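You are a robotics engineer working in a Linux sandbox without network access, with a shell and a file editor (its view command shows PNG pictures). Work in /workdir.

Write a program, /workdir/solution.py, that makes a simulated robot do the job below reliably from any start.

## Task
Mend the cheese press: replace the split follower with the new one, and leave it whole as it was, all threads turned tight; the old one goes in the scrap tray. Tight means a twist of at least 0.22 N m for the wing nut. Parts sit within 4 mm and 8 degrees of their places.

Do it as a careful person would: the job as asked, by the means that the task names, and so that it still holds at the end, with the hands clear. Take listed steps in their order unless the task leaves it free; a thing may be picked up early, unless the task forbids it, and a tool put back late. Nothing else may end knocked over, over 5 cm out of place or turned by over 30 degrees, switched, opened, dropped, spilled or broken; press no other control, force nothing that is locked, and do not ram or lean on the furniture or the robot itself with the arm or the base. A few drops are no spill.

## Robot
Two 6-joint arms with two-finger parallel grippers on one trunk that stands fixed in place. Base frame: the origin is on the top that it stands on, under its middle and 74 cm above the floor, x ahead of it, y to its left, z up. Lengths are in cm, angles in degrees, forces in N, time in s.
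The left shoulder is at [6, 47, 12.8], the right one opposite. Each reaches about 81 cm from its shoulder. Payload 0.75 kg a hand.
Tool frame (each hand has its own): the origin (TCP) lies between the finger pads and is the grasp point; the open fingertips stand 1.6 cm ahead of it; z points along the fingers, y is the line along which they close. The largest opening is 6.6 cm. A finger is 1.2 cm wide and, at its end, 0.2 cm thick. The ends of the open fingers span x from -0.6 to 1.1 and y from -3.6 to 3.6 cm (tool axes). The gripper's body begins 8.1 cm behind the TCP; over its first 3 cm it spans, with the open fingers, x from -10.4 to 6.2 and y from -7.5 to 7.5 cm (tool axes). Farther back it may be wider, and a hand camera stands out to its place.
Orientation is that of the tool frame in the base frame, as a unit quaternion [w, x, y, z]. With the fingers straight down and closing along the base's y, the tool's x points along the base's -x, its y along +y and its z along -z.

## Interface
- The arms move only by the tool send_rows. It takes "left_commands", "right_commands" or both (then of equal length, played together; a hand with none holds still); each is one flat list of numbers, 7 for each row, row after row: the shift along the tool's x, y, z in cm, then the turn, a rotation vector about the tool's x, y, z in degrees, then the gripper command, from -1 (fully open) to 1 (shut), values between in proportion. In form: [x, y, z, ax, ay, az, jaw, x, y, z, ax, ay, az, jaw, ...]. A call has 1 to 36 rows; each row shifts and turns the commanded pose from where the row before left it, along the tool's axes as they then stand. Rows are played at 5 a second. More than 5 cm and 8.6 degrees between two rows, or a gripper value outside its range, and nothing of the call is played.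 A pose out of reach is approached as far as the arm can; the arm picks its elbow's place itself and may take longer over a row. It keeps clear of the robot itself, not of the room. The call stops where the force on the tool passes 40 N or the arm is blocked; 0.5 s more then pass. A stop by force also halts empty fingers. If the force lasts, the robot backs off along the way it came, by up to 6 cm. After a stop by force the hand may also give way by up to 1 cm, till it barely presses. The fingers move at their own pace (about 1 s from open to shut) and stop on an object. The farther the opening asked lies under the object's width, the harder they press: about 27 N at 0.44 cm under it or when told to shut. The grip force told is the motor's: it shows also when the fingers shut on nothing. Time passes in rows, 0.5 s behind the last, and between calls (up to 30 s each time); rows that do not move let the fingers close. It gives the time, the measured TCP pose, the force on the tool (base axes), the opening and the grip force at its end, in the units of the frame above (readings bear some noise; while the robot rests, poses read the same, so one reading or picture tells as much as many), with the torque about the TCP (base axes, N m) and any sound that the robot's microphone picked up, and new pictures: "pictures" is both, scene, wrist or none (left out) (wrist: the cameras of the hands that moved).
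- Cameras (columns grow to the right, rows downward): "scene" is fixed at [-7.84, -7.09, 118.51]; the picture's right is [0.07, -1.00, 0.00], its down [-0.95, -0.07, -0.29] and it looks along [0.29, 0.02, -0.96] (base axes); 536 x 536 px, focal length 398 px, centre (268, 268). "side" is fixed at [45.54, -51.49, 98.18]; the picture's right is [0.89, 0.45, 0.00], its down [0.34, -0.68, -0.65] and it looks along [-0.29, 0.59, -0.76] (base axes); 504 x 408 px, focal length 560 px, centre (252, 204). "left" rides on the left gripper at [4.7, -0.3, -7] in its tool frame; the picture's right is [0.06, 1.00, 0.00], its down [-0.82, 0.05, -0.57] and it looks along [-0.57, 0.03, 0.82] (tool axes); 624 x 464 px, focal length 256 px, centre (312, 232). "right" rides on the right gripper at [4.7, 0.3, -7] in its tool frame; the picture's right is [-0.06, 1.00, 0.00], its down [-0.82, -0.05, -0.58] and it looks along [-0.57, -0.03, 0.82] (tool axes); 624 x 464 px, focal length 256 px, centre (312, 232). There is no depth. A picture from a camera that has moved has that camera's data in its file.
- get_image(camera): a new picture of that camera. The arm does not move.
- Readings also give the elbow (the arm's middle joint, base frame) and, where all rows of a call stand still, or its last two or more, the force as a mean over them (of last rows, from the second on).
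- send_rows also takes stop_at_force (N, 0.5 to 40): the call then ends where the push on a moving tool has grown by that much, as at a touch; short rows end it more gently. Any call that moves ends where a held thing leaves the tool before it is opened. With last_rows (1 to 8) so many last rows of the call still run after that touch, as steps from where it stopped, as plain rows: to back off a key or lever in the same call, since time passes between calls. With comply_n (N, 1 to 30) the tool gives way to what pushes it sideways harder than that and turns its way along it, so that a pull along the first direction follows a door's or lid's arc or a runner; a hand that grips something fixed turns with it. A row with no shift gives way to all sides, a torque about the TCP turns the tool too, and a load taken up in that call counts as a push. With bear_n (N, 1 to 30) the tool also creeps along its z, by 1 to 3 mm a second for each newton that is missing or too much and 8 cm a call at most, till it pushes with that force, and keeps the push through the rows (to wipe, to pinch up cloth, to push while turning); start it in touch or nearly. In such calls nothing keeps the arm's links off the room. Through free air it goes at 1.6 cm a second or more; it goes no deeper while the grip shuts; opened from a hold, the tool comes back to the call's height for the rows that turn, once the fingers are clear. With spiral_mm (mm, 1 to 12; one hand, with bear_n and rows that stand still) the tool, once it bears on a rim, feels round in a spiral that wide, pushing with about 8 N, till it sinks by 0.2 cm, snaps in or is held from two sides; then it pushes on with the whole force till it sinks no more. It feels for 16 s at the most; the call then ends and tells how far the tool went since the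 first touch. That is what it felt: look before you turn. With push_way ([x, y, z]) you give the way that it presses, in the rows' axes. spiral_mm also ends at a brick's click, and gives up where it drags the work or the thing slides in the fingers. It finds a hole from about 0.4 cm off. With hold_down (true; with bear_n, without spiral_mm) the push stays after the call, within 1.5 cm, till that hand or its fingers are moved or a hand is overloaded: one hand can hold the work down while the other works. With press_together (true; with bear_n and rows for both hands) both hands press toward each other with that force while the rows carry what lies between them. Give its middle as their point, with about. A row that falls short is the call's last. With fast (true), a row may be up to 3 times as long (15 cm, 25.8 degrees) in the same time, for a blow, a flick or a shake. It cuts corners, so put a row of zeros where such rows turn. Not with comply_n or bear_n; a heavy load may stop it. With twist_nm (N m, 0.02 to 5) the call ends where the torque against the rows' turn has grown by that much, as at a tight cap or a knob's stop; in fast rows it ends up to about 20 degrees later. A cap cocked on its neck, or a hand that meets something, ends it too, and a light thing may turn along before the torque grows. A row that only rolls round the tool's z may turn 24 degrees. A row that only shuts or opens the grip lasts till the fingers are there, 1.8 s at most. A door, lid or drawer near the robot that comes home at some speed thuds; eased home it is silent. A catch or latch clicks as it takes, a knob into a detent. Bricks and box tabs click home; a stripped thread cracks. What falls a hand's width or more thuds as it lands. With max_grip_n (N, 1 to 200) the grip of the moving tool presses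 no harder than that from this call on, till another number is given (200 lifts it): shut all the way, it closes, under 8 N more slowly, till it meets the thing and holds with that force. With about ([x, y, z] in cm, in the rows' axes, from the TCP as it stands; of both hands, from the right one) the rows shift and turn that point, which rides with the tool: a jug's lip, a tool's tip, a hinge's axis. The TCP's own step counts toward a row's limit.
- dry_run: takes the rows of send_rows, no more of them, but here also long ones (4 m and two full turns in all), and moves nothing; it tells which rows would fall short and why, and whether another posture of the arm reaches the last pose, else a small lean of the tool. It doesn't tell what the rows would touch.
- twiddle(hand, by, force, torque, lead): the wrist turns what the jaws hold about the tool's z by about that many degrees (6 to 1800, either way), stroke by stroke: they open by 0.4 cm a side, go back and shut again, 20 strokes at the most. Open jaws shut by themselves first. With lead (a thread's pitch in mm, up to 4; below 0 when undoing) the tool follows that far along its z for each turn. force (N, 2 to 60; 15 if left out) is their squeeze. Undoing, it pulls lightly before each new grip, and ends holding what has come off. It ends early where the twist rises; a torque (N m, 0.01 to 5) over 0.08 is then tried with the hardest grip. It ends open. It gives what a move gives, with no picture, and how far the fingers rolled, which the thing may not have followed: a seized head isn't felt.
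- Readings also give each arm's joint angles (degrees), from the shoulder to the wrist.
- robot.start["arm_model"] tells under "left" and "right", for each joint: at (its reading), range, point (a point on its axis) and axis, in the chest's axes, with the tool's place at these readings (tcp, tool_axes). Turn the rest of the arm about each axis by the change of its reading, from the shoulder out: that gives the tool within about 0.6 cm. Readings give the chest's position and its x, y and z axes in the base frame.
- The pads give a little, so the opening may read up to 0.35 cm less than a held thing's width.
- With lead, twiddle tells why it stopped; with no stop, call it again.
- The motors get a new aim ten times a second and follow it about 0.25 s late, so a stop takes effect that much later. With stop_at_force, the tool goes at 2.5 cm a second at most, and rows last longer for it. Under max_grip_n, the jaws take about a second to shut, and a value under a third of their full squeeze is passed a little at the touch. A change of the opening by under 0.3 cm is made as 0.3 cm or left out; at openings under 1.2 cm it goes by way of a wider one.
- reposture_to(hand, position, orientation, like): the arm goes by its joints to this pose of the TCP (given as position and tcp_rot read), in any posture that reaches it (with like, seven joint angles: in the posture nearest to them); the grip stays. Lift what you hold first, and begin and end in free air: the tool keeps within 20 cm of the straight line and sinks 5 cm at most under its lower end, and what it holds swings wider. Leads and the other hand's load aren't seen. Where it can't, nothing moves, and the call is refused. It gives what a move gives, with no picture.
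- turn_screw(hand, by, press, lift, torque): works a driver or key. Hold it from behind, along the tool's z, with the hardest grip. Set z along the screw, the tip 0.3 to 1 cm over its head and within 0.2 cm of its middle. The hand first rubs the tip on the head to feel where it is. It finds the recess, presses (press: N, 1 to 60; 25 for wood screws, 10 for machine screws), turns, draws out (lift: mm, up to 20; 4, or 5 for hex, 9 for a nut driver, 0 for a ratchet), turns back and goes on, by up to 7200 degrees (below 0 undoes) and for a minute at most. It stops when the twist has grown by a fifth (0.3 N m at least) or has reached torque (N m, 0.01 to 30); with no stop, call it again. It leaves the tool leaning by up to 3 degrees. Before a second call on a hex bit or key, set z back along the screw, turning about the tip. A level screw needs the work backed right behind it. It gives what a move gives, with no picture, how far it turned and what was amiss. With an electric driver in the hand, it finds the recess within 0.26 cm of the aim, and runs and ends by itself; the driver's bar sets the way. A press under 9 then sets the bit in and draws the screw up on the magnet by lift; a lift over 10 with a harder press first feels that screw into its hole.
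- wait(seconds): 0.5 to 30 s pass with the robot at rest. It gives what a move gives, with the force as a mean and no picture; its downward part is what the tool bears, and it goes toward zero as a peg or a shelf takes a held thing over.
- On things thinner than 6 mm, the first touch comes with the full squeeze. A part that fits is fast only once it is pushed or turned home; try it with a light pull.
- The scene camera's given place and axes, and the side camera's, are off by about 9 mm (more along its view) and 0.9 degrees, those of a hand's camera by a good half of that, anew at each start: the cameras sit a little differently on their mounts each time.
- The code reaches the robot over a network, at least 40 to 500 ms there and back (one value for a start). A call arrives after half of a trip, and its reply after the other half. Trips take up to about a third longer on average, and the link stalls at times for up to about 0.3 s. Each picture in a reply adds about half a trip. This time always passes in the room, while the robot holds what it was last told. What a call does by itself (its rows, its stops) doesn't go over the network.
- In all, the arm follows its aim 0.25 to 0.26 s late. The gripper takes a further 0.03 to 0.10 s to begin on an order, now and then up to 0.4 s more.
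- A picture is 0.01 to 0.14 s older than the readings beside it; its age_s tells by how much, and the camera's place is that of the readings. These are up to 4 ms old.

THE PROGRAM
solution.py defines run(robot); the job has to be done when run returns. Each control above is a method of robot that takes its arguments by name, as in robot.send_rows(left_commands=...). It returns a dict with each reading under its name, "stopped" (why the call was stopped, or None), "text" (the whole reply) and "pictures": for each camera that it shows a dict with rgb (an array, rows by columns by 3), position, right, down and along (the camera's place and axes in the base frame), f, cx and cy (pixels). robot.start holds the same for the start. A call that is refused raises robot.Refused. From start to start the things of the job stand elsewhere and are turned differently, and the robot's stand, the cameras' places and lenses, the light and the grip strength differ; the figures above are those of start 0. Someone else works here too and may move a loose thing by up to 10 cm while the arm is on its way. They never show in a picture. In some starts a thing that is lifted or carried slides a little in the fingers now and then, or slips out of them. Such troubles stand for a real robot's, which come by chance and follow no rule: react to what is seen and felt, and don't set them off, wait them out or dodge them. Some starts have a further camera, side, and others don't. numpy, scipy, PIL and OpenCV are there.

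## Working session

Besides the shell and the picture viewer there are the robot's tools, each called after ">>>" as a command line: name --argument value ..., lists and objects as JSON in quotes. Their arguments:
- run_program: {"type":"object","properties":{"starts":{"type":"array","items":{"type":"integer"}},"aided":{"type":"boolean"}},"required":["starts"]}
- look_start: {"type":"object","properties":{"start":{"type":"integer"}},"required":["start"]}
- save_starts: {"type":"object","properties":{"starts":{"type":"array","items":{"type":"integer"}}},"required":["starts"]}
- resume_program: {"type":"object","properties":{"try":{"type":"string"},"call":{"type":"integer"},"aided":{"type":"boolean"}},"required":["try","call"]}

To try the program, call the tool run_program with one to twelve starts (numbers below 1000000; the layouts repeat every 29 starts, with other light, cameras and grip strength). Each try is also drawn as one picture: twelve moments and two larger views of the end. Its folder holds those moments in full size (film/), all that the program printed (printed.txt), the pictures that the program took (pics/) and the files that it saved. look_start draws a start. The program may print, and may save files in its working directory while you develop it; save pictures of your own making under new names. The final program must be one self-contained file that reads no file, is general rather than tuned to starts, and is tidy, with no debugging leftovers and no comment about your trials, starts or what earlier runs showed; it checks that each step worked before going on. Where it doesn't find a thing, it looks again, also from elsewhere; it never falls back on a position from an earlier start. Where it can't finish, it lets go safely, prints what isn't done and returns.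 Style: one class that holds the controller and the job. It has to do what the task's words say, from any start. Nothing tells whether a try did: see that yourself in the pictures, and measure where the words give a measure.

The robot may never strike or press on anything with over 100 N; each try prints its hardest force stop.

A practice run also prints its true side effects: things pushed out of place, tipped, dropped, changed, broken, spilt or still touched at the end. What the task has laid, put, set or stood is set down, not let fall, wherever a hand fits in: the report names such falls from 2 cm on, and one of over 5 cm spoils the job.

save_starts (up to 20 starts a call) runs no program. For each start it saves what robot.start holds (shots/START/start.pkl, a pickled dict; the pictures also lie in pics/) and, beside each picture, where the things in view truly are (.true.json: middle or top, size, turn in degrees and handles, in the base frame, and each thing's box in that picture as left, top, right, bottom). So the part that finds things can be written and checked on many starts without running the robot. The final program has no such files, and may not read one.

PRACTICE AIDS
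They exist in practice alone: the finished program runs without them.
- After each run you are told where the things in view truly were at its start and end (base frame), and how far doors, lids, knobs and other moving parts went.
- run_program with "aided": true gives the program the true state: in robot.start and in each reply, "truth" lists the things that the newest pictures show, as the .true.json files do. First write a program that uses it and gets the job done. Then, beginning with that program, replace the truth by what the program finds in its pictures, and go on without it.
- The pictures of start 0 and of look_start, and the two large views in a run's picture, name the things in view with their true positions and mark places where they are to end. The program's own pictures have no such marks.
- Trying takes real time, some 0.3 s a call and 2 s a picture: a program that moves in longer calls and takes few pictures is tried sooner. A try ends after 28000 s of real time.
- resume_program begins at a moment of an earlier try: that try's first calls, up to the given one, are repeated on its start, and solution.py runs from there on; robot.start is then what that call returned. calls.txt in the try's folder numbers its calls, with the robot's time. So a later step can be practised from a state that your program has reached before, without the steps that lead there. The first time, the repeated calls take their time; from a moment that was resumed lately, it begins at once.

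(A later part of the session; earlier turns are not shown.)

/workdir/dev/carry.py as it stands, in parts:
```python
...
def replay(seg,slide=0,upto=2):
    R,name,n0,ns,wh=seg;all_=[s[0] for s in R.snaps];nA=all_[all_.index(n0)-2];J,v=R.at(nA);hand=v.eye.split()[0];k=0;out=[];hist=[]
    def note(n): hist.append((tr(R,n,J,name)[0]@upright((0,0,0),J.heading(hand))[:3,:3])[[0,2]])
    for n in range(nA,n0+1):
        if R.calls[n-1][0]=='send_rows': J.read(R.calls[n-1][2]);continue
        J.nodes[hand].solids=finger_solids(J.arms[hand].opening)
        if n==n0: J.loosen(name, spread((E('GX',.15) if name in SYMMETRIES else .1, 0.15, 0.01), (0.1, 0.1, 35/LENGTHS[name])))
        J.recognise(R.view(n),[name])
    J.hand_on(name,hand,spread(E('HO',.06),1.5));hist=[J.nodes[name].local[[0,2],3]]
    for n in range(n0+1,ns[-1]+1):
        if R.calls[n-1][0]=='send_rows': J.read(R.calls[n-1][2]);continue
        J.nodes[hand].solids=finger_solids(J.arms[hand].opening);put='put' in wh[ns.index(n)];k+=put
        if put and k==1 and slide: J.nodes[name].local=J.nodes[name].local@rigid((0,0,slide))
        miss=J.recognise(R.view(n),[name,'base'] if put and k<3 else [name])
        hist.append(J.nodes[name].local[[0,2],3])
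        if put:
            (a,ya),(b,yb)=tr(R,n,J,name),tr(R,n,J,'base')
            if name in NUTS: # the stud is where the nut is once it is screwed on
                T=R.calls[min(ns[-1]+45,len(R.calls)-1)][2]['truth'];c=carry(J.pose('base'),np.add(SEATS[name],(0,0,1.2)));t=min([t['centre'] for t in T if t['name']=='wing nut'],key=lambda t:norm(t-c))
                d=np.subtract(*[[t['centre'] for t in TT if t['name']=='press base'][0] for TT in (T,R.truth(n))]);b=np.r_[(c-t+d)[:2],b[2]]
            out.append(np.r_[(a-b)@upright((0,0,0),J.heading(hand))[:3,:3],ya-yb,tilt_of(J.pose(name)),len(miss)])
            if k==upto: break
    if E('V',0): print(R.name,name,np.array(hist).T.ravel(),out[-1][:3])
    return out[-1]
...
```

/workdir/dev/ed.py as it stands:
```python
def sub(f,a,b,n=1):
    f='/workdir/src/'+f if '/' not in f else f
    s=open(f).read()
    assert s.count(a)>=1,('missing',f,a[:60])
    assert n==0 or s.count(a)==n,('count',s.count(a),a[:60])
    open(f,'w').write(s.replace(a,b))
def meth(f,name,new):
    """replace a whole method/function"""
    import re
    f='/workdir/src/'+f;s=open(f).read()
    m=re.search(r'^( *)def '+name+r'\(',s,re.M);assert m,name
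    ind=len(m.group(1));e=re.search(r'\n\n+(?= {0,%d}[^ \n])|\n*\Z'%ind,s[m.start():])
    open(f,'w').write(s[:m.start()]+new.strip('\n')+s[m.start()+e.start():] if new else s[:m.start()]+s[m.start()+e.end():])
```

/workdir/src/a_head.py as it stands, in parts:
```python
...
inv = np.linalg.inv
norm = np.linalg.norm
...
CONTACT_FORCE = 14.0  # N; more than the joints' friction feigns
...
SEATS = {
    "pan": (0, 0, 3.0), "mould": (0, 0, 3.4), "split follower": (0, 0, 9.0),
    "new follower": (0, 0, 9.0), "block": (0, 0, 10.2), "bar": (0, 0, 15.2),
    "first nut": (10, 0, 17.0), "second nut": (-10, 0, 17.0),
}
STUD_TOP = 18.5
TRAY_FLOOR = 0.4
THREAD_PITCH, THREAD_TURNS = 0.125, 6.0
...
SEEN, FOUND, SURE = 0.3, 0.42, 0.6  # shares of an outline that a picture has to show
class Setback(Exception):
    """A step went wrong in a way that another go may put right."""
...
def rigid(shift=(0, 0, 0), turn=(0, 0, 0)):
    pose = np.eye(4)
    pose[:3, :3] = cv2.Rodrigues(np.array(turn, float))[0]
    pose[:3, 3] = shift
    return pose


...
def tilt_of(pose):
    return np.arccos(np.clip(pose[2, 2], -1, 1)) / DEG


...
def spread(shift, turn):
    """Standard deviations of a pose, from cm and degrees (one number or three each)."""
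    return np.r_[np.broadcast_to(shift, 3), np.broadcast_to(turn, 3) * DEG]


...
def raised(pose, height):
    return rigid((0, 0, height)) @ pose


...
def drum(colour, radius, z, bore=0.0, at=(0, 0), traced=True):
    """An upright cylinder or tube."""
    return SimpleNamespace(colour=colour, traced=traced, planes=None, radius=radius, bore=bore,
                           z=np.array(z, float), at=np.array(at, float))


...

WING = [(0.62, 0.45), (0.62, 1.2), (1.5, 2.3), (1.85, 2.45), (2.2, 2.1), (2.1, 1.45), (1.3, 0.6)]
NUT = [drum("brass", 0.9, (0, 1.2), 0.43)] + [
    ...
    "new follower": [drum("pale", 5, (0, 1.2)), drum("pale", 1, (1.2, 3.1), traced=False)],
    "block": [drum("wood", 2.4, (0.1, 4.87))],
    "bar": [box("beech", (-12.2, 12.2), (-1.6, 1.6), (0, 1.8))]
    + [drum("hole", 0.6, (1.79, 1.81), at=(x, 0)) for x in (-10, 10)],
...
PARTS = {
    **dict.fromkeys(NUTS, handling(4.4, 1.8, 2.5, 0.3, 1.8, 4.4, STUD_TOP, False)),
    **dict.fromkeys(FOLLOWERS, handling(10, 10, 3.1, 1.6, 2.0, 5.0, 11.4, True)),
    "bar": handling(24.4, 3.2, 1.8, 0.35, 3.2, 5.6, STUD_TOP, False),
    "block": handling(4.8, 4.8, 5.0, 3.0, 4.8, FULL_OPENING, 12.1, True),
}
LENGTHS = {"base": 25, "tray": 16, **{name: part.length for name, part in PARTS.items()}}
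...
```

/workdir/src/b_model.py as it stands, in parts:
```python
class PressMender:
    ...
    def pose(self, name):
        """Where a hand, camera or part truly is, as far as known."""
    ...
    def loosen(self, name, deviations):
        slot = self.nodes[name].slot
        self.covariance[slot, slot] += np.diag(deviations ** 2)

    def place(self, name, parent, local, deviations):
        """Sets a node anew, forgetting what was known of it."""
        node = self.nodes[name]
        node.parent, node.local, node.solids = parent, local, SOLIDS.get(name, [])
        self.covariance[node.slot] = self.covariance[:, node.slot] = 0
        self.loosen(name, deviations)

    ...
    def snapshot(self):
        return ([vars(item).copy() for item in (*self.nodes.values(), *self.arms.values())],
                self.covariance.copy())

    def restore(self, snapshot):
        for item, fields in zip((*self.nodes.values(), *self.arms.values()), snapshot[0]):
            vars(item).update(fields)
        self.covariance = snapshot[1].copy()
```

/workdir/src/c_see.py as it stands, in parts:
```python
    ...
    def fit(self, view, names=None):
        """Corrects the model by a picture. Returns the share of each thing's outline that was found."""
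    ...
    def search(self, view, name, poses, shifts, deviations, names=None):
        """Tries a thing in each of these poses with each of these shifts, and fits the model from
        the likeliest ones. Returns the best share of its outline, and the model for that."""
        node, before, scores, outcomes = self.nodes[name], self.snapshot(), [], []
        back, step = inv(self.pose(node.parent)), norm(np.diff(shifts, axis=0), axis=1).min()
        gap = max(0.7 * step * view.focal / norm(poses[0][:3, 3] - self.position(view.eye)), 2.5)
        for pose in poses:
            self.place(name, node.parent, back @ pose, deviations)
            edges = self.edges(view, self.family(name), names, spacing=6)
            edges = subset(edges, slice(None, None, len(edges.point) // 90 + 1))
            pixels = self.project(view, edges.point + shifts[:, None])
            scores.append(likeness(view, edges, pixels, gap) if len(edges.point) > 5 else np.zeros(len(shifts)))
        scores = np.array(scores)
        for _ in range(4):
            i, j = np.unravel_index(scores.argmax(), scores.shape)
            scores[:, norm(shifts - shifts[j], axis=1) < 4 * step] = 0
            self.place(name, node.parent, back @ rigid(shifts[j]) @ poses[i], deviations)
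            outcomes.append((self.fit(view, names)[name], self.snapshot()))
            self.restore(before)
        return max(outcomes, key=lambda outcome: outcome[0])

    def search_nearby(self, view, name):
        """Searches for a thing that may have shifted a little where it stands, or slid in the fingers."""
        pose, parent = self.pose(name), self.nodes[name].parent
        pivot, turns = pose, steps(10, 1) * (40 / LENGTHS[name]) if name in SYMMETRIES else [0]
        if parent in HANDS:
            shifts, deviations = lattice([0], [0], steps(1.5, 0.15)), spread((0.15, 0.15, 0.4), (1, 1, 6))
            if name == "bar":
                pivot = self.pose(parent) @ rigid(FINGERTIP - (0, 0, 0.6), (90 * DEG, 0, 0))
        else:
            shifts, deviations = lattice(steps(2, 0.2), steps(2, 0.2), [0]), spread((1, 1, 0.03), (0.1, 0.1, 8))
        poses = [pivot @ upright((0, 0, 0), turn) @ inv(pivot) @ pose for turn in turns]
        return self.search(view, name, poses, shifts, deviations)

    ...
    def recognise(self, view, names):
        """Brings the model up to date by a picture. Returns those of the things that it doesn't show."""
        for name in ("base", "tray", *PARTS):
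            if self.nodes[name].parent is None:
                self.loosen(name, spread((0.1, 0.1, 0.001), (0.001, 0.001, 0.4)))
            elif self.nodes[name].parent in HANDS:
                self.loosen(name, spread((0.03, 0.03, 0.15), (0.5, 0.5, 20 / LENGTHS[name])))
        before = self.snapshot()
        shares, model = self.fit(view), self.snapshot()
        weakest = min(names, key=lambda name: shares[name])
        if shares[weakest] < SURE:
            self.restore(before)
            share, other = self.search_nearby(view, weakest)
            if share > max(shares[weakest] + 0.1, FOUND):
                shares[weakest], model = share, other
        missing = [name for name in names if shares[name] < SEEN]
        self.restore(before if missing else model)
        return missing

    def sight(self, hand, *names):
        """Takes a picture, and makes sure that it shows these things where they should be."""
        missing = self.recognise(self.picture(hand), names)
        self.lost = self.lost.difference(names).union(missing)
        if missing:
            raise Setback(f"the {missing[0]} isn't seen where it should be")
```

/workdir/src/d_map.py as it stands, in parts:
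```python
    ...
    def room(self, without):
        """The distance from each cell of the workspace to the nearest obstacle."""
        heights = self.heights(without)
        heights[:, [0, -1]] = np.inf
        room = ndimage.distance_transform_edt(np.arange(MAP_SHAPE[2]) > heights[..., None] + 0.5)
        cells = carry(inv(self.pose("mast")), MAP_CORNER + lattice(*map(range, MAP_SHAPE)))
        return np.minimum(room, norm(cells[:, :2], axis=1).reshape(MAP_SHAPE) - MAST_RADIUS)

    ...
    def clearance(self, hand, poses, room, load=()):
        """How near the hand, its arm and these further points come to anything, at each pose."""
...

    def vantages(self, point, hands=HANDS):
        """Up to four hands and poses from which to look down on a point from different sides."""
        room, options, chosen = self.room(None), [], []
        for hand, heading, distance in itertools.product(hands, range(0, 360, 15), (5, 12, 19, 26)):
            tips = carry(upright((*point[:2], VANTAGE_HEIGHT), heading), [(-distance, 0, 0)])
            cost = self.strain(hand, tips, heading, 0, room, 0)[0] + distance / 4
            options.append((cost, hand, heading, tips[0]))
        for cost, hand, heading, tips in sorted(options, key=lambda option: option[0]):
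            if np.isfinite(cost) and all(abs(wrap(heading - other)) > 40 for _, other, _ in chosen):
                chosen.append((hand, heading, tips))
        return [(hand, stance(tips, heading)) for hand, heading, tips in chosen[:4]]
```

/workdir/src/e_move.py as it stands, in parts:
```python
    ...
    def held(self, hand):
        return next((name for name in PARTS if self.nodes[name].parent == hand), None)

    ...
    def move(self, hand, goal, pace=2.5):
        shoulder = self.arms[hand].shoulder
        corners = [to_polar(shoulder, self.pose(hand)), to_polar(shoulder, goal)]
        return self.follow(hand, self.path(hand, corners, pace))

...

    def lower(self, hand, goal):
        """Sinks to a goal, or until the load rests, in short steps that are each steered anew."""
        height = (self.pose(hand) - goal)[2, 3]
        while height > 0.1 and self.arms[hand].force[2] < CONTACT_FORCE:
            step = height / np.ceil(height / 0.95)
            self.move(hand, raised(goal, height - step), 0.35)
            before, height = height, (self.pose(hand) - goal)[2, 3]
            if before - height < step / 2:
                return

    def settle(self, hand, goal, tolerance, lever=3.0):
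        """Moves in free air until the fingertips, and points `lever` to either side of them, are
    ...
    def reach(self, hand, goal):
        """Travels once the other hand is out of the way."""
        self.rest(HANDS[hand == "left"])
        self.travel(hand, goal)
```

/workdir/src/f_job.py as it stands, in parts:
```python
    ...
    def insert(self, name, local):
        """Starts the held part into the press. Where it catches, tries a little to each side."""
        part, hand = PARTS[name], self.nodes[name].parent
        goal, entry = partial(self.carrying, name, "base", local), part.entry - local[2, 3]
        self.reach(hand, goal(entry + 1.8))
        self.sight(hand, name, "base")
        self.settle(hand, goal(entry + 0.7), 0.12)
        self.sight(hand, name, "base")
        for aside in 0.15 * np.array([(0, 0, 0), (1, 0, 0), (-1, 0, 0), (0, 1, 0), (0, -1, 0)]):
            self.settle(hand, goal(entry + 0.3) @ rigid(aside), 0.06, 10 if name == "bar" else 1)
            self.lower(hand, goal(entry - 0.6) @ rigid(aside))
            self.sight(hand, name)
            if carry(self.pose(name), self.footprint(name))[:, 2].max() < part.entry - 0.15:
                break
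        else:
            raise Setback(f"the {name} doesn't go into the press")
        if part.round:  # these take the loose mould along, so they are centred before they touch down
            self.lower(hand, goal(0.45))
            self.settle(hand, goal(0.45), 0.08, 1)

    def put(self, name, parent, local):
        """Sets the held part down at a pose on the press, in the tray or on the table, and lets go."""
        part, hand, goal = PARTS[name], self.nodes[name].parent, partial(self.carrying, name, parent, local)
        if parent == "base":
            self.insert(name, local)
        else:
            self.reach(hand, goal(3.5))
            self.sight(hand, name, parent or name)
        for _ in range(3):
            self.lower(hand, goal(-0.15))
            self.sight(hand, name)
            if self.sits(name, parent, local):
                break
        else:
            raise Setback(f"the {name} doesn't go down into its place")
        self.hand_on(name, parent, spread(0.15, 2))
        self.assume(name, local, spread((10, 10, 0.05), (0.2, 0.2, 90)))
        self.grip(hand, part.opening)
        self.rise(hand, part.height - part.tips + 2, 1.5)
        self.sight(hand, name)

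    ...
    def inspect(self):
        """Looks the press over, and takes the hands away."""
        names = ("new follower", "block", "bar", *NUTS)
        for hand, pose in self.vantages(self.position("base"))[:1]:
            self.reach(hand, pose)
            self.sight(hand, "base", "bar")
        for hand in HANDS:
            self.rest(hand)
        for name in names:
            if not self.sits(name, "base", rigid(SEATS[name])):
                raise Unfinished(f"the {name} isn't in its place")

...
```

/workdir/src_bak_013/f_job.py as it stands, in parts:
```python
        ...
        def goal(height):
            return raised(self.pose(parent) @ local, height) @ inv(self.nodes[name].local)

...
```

View /tmp/a.png

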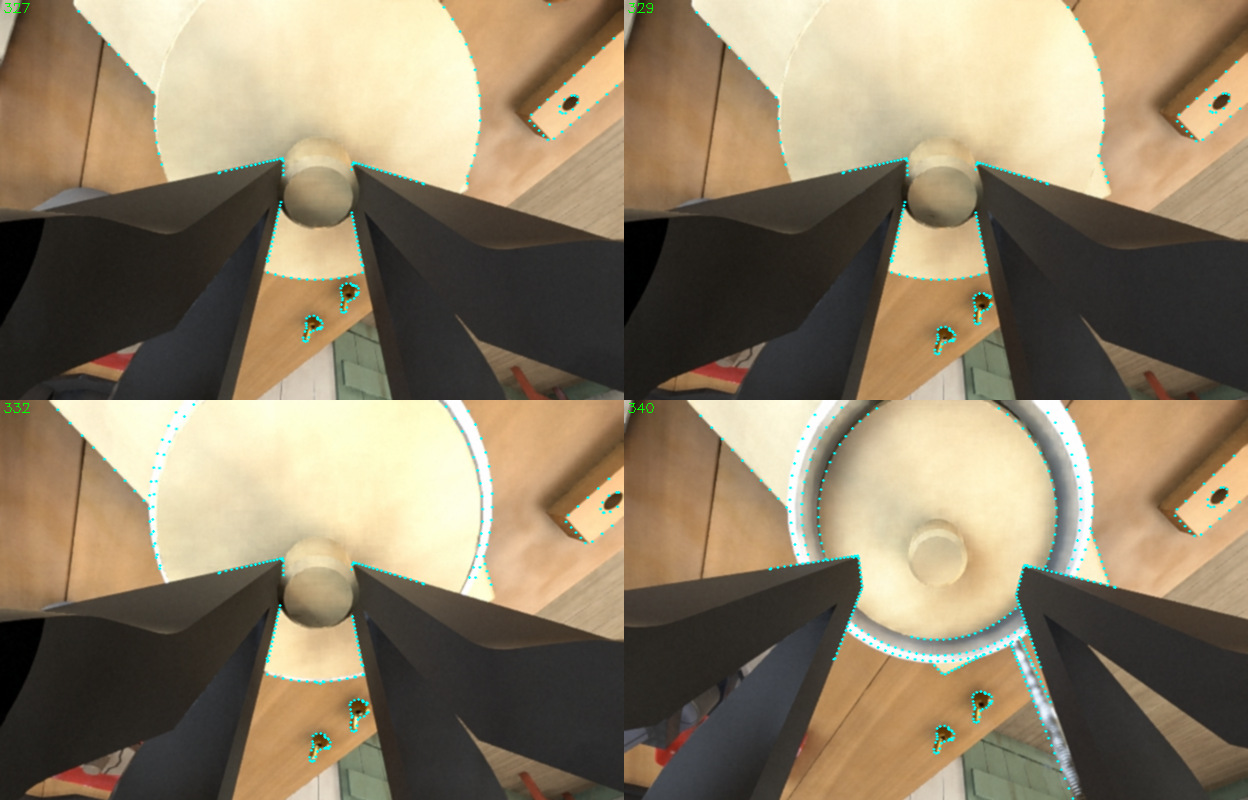

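```bash
cd /workdir/src && PYTHONPATH=../dev python3 - <<'EOF'
from ed import *
sub('a_head.py','drum("wood", 2.4, (0.1, 4.87))','drum("wood", 2.42, (0.15, 4.97))')
sub('a_head.py','(-12.2, 12.2), (-1.6, 1.6)','(-12.2, 12.2), (-1.59, 1.59)')
sub('a_head.py','WING = [(0.62, 0.45), (0.62, 1.2), (1.5, 2.3), (1.85, 2.45), (2.2, 2.1), (2.1, 1.45), (1.3, 0.6)]','WING = [(0.62, 0.5), (0.62, 1.25), (1.5, 2.35), (1.85, 2.5), (2.2, 2.15), (2.1, 1.5), (1.3, 0.65)]')
sub('c_see.py','''        if shares[weakest] < SURE:
            self.restore(before)
            share, other = self.search_nearby(view, weakest)
            if share > max(shares[weakest] + 0.1, FOUND):
                shares[weakest], model = share, other
''','''        for enough, remedy in ((SURE, self.refit), (FOUND, self.search_nearby)):
            if shares[weakest] < enough:
                self.restore(before)
                share, other = remedy(view, weakest)
                if share > max(shares[weakest] + 0.1, FOUND):
                    shares[weakest], model = share, other
''')
sub('c_see.py','''    def search_nearby(self''','''    def refit(self, view, name):
        """Fits the model with more play for one thing. Returns its share, and the model."""
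        self.loosen(name, spread((0.3, 0.3, 0.01), (0.05, 0.05, 50 / LENGTHS[name])))
        return self.fit(view)[name], self.snapshot()

    def search_nearby(self''')
sub('c_see.py','''        scores = np.array(scores)
''','''        scores = np.array(scores) * (1 - 0.15 * norm(shifts, axis=1) / norm(shifts, axis=1).max())
''')
meth('e_move.py','lower','''
    def lower(self, hand, goal):
        """Sinks to a goal, or until the load rests, in short steps that are each steered anew."""
        start = (self.pose(hand) - goal)[2, 3]
        for height in np.linspace(start, 0, int(max(start, 0) + 1.9))[1:]:
            self.move(hand, raised(goal, height), 0.35)
            if (self.pose(hand) - goal)[2, 3] > height + 0.5 or self.arms[hand].force[2] > CONTACT_FORCE:
                return
''')
sub('f_job.py','''        self.reach(hand, goal(entry + 1.8))
        self.sight(hand, name, "base")
        self.settle(hand, goal(entry + 0.7), 0.12)
        self.sight(hand, name, "base")
''','''        self.reach(hand, self.beside(hand, goal(entry + 1.8)))
        self.sight(hand, name, "base")
        self.settle(hand, goal(entry + 0.7), 0.12)
        self.sight(hand, name)
''')
sub('f_job.py','''                break
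        else:
            raise Setback(f"the {name} doesn't go into the press")
        if part.round:  # these take the loose mould along, so they are centred before they touch down
            self.lower(hand, goal(0.45))
            self.settle(hand, goal(0.45), 0.08, 1)
''','''                return
        raise Setback(f"the {name} doesn't go into the press")
''')
sub('f_job.py','''        for _ in range(3):
            self.lower(hand, goal(-0.15))
            self.sight(hand, name)
            if self.sits(name, parent, local):
                break
''','''        unguided = parent == "base" and part.round  # no stud centres these parts
        for play in (0.13, 0.2, TOLERANCE):
            if unguided:
                self.lower(hand, goal(0.4))
                self.settle(hand, goal(0.4), 0.08, 1)
            self.lower(hand, goal(-0.1))
            self.sight(hand, name)
            if self.sits(name, parent, local, play if unguided else TOLERANCE):
                break
''')
meth('f_job.py','sits','''
    def sits(self, name, parent, local, play):
        """Whether a part is down and level at this pose; on the press, no more than `play` aside."""
        gap = inv(self.pose(parent) @ local) @ self.pose(name)
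        aside, above = (play, TOLERANCE) if parent == "base" else (2, 0.6)
        return norm(gap[:2, 3]) < aside and gap[2, 3] < above and tilt_of(gap) < 4 + 30 / PARTS[name].length
''')
sub('f_job.py','rigid(SEATS[name])):','rigid(SEATS[name]), TOLERANCE):')
sub('a_head.py','STUD_TOP = 18.5\n','TOLERANCE = 0.4  # how far a part may sit from its place\nSTUD_TOP = 18.5\n')
sub('d_map.py','''    def vantages(self''','''    def beside(self, hand, pose):
        """A pose a little to the freer side of this one, where the load doesn't hide its place."""
        poses = np.array([pose @ rigid((0, side, 0)) for side in (3, -3)])
        gaps = np.minimum(self.clearance(hand, poses, self.room(self.held(hand))), 3)
        return poses[(gaps - norm(poses[:, :3, 3] - self.arms[hand].shoulder, axis=1) / 10).argmax()]

    def vantages(self''')
EOF
cd ../dev; export OMP_NUM_THREADS=1; sed -i "s/if put and k<3 else/if put and k<2 else/" carry.py; P='015*' python3 carry.py 0.5;  P='015*' python3 carry.py 0.9; ./build.sh
```

```text
new    12 xy [0.09 0.21 0.24] mean [ 0.06 -0.02] sd [0.08 0.07] z [0.01 0.09 0.25] yaw  tilt [0.51 1.87] missing 0.0 ('015_start44', 324)
block  12 xy [0.1  0.17 0.18] mean [ 0.01 -0.01] sd [0.09 0.07] z [0.02 0.1  0.17] yaw  tilt [0.3  1.92] missing 0.0 ('015_start43', 321)
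bar    12 xy [0.14 0.19 0.2 ] mean [ 0.04 -0.03] sd [0.11 0.06] z [0.12 0.2  0.65] yaw [0.46 1.2 ] tilt [0.57 2.21] missing 0.0 ('015_start37', 337)
nut    24 xy [0.16 0.22 0.29] mean [-0.12 -0.01] sd [0.09 0.07] z [-0.12  0.17  1.06] yaw [0.39 1.21] tilt [0.67 2.  ] missing 0.0 ('015_start38', 446)
46.303101539611816
015_start34 381 first nut [-0.18  0.05  0.36  0.36  0.69  0.  ]
015_start35 486 second nut [ 0.09 -0.13  1.06 -0.71  0.13  0.  ]
015_start36 482 second nut [-0.22 -0.04  0.25  1.2   0.77  0.  ]
015_start37 337 bar [ 0.2  -0.01  0.52 -1.2   1.69  0.  ]
015_start37 365 first nut [-0.21 -0.07  0.23  0.01  0.44  0.  ]
015_start38 280 new follower [  0.14   0.15   0.02 -82.58   0.16   0.  ]
015_start38 446 second nut [-0.29 -0.01  0.27 -0.22  0.21  0.  ]
015_start39 392 first nut [-0.2  -0.03  0.16 -0.04  0.86  0.  ]
015_start40 386 first nut [-0.22 -0.02  0.26  0.24  0.48  0.  ]
015_start43 381 first nut [-0.21 -0.1   0.22  1.21  0.29  0.  ]
015_start44 324 new follower [ 0.24  0.04  0.02 76.18  0.24  0.  ]
015_start46 348 bar [-0.03 -0.11  0.65  0.68  2.21  0.  ]
015_start46 491 second nut [-0.21 -0.06  0.17 -0.32  0.26  0.  ]
new    12 xy [0.08 0.21 0.47] mean [ 0.07 -0.01] sd [0.13 0.09] z [0.   0.08 0.27] yaw  tilt [0.16 1.49] missing 0.0 ('015_start44', 324)
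block  12 xy [0.11 0.16 0.18] mean [ 0.01 -0.01] sd [0.09 0.07] z [0.02 0.1  0.78] yaw  tilt [0.43 2.21] missing 0.0 ('015_start43', 321)
bar    12 xy [0.15 0.19 0.2 ] mean [ 0.03 -0.03] sd [0.11 0.06] z [0.11 0.15 0.26] yaw [0.3 1. ] tilt [0.38 0.85] missing 0.0 ('015_start29', 348)
nut    24 xy [0.12 0.19 0.38] mean [-0.05 -0.01] sd [0.12 0.07] z [-0.07  0.15  1.25] yaw [0.36 1.61] tilt [0.43 2.49] missing 0.0 ('015_start37', 451)
80.13002490997314
015_start29 348 bar [ 0.19 -0.08  0.21  1.    0.39  0.  ]
015_start29 380 first nut [-0.02 -0.03  1.07 -0.09  0.55  0.  ]
015_start32 391 first nut [ 0.1  -0.06  1.    1.    2.13  0.  ]
015_start34 484 second nut [0.06 0.07 1.09 1.4  0.33 0.  ]
015_start36 482 second nut [-0.21 -0.03  0.19  1.61  0.75  0.  ]
015_start37 451 second nut [-0.37 -0.07  0.37  0.73  1.53  0.  ]
015_start38 280 new follower [  0.14   0.17   0.02 -82.61   0.17   0.  ]
015_start39 341 block [-0.06 -0.09  0.78  1.92  2.21  0.  ]
015_start40 386 first nut [-0.06 -0.02  1.25  1.16  0.55  0.  ]
015_start43 478 second nut [ 0.14  0.01  1.16 -0.25  2.49  0.  ]
015_start44 324 new follower [ 0.45 -0.12  0.   74.65  0.09  0.  ]
015_start46 491 second nut [ 0.1  -0.01  1.03  1.05  1.12  0.  ]
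```

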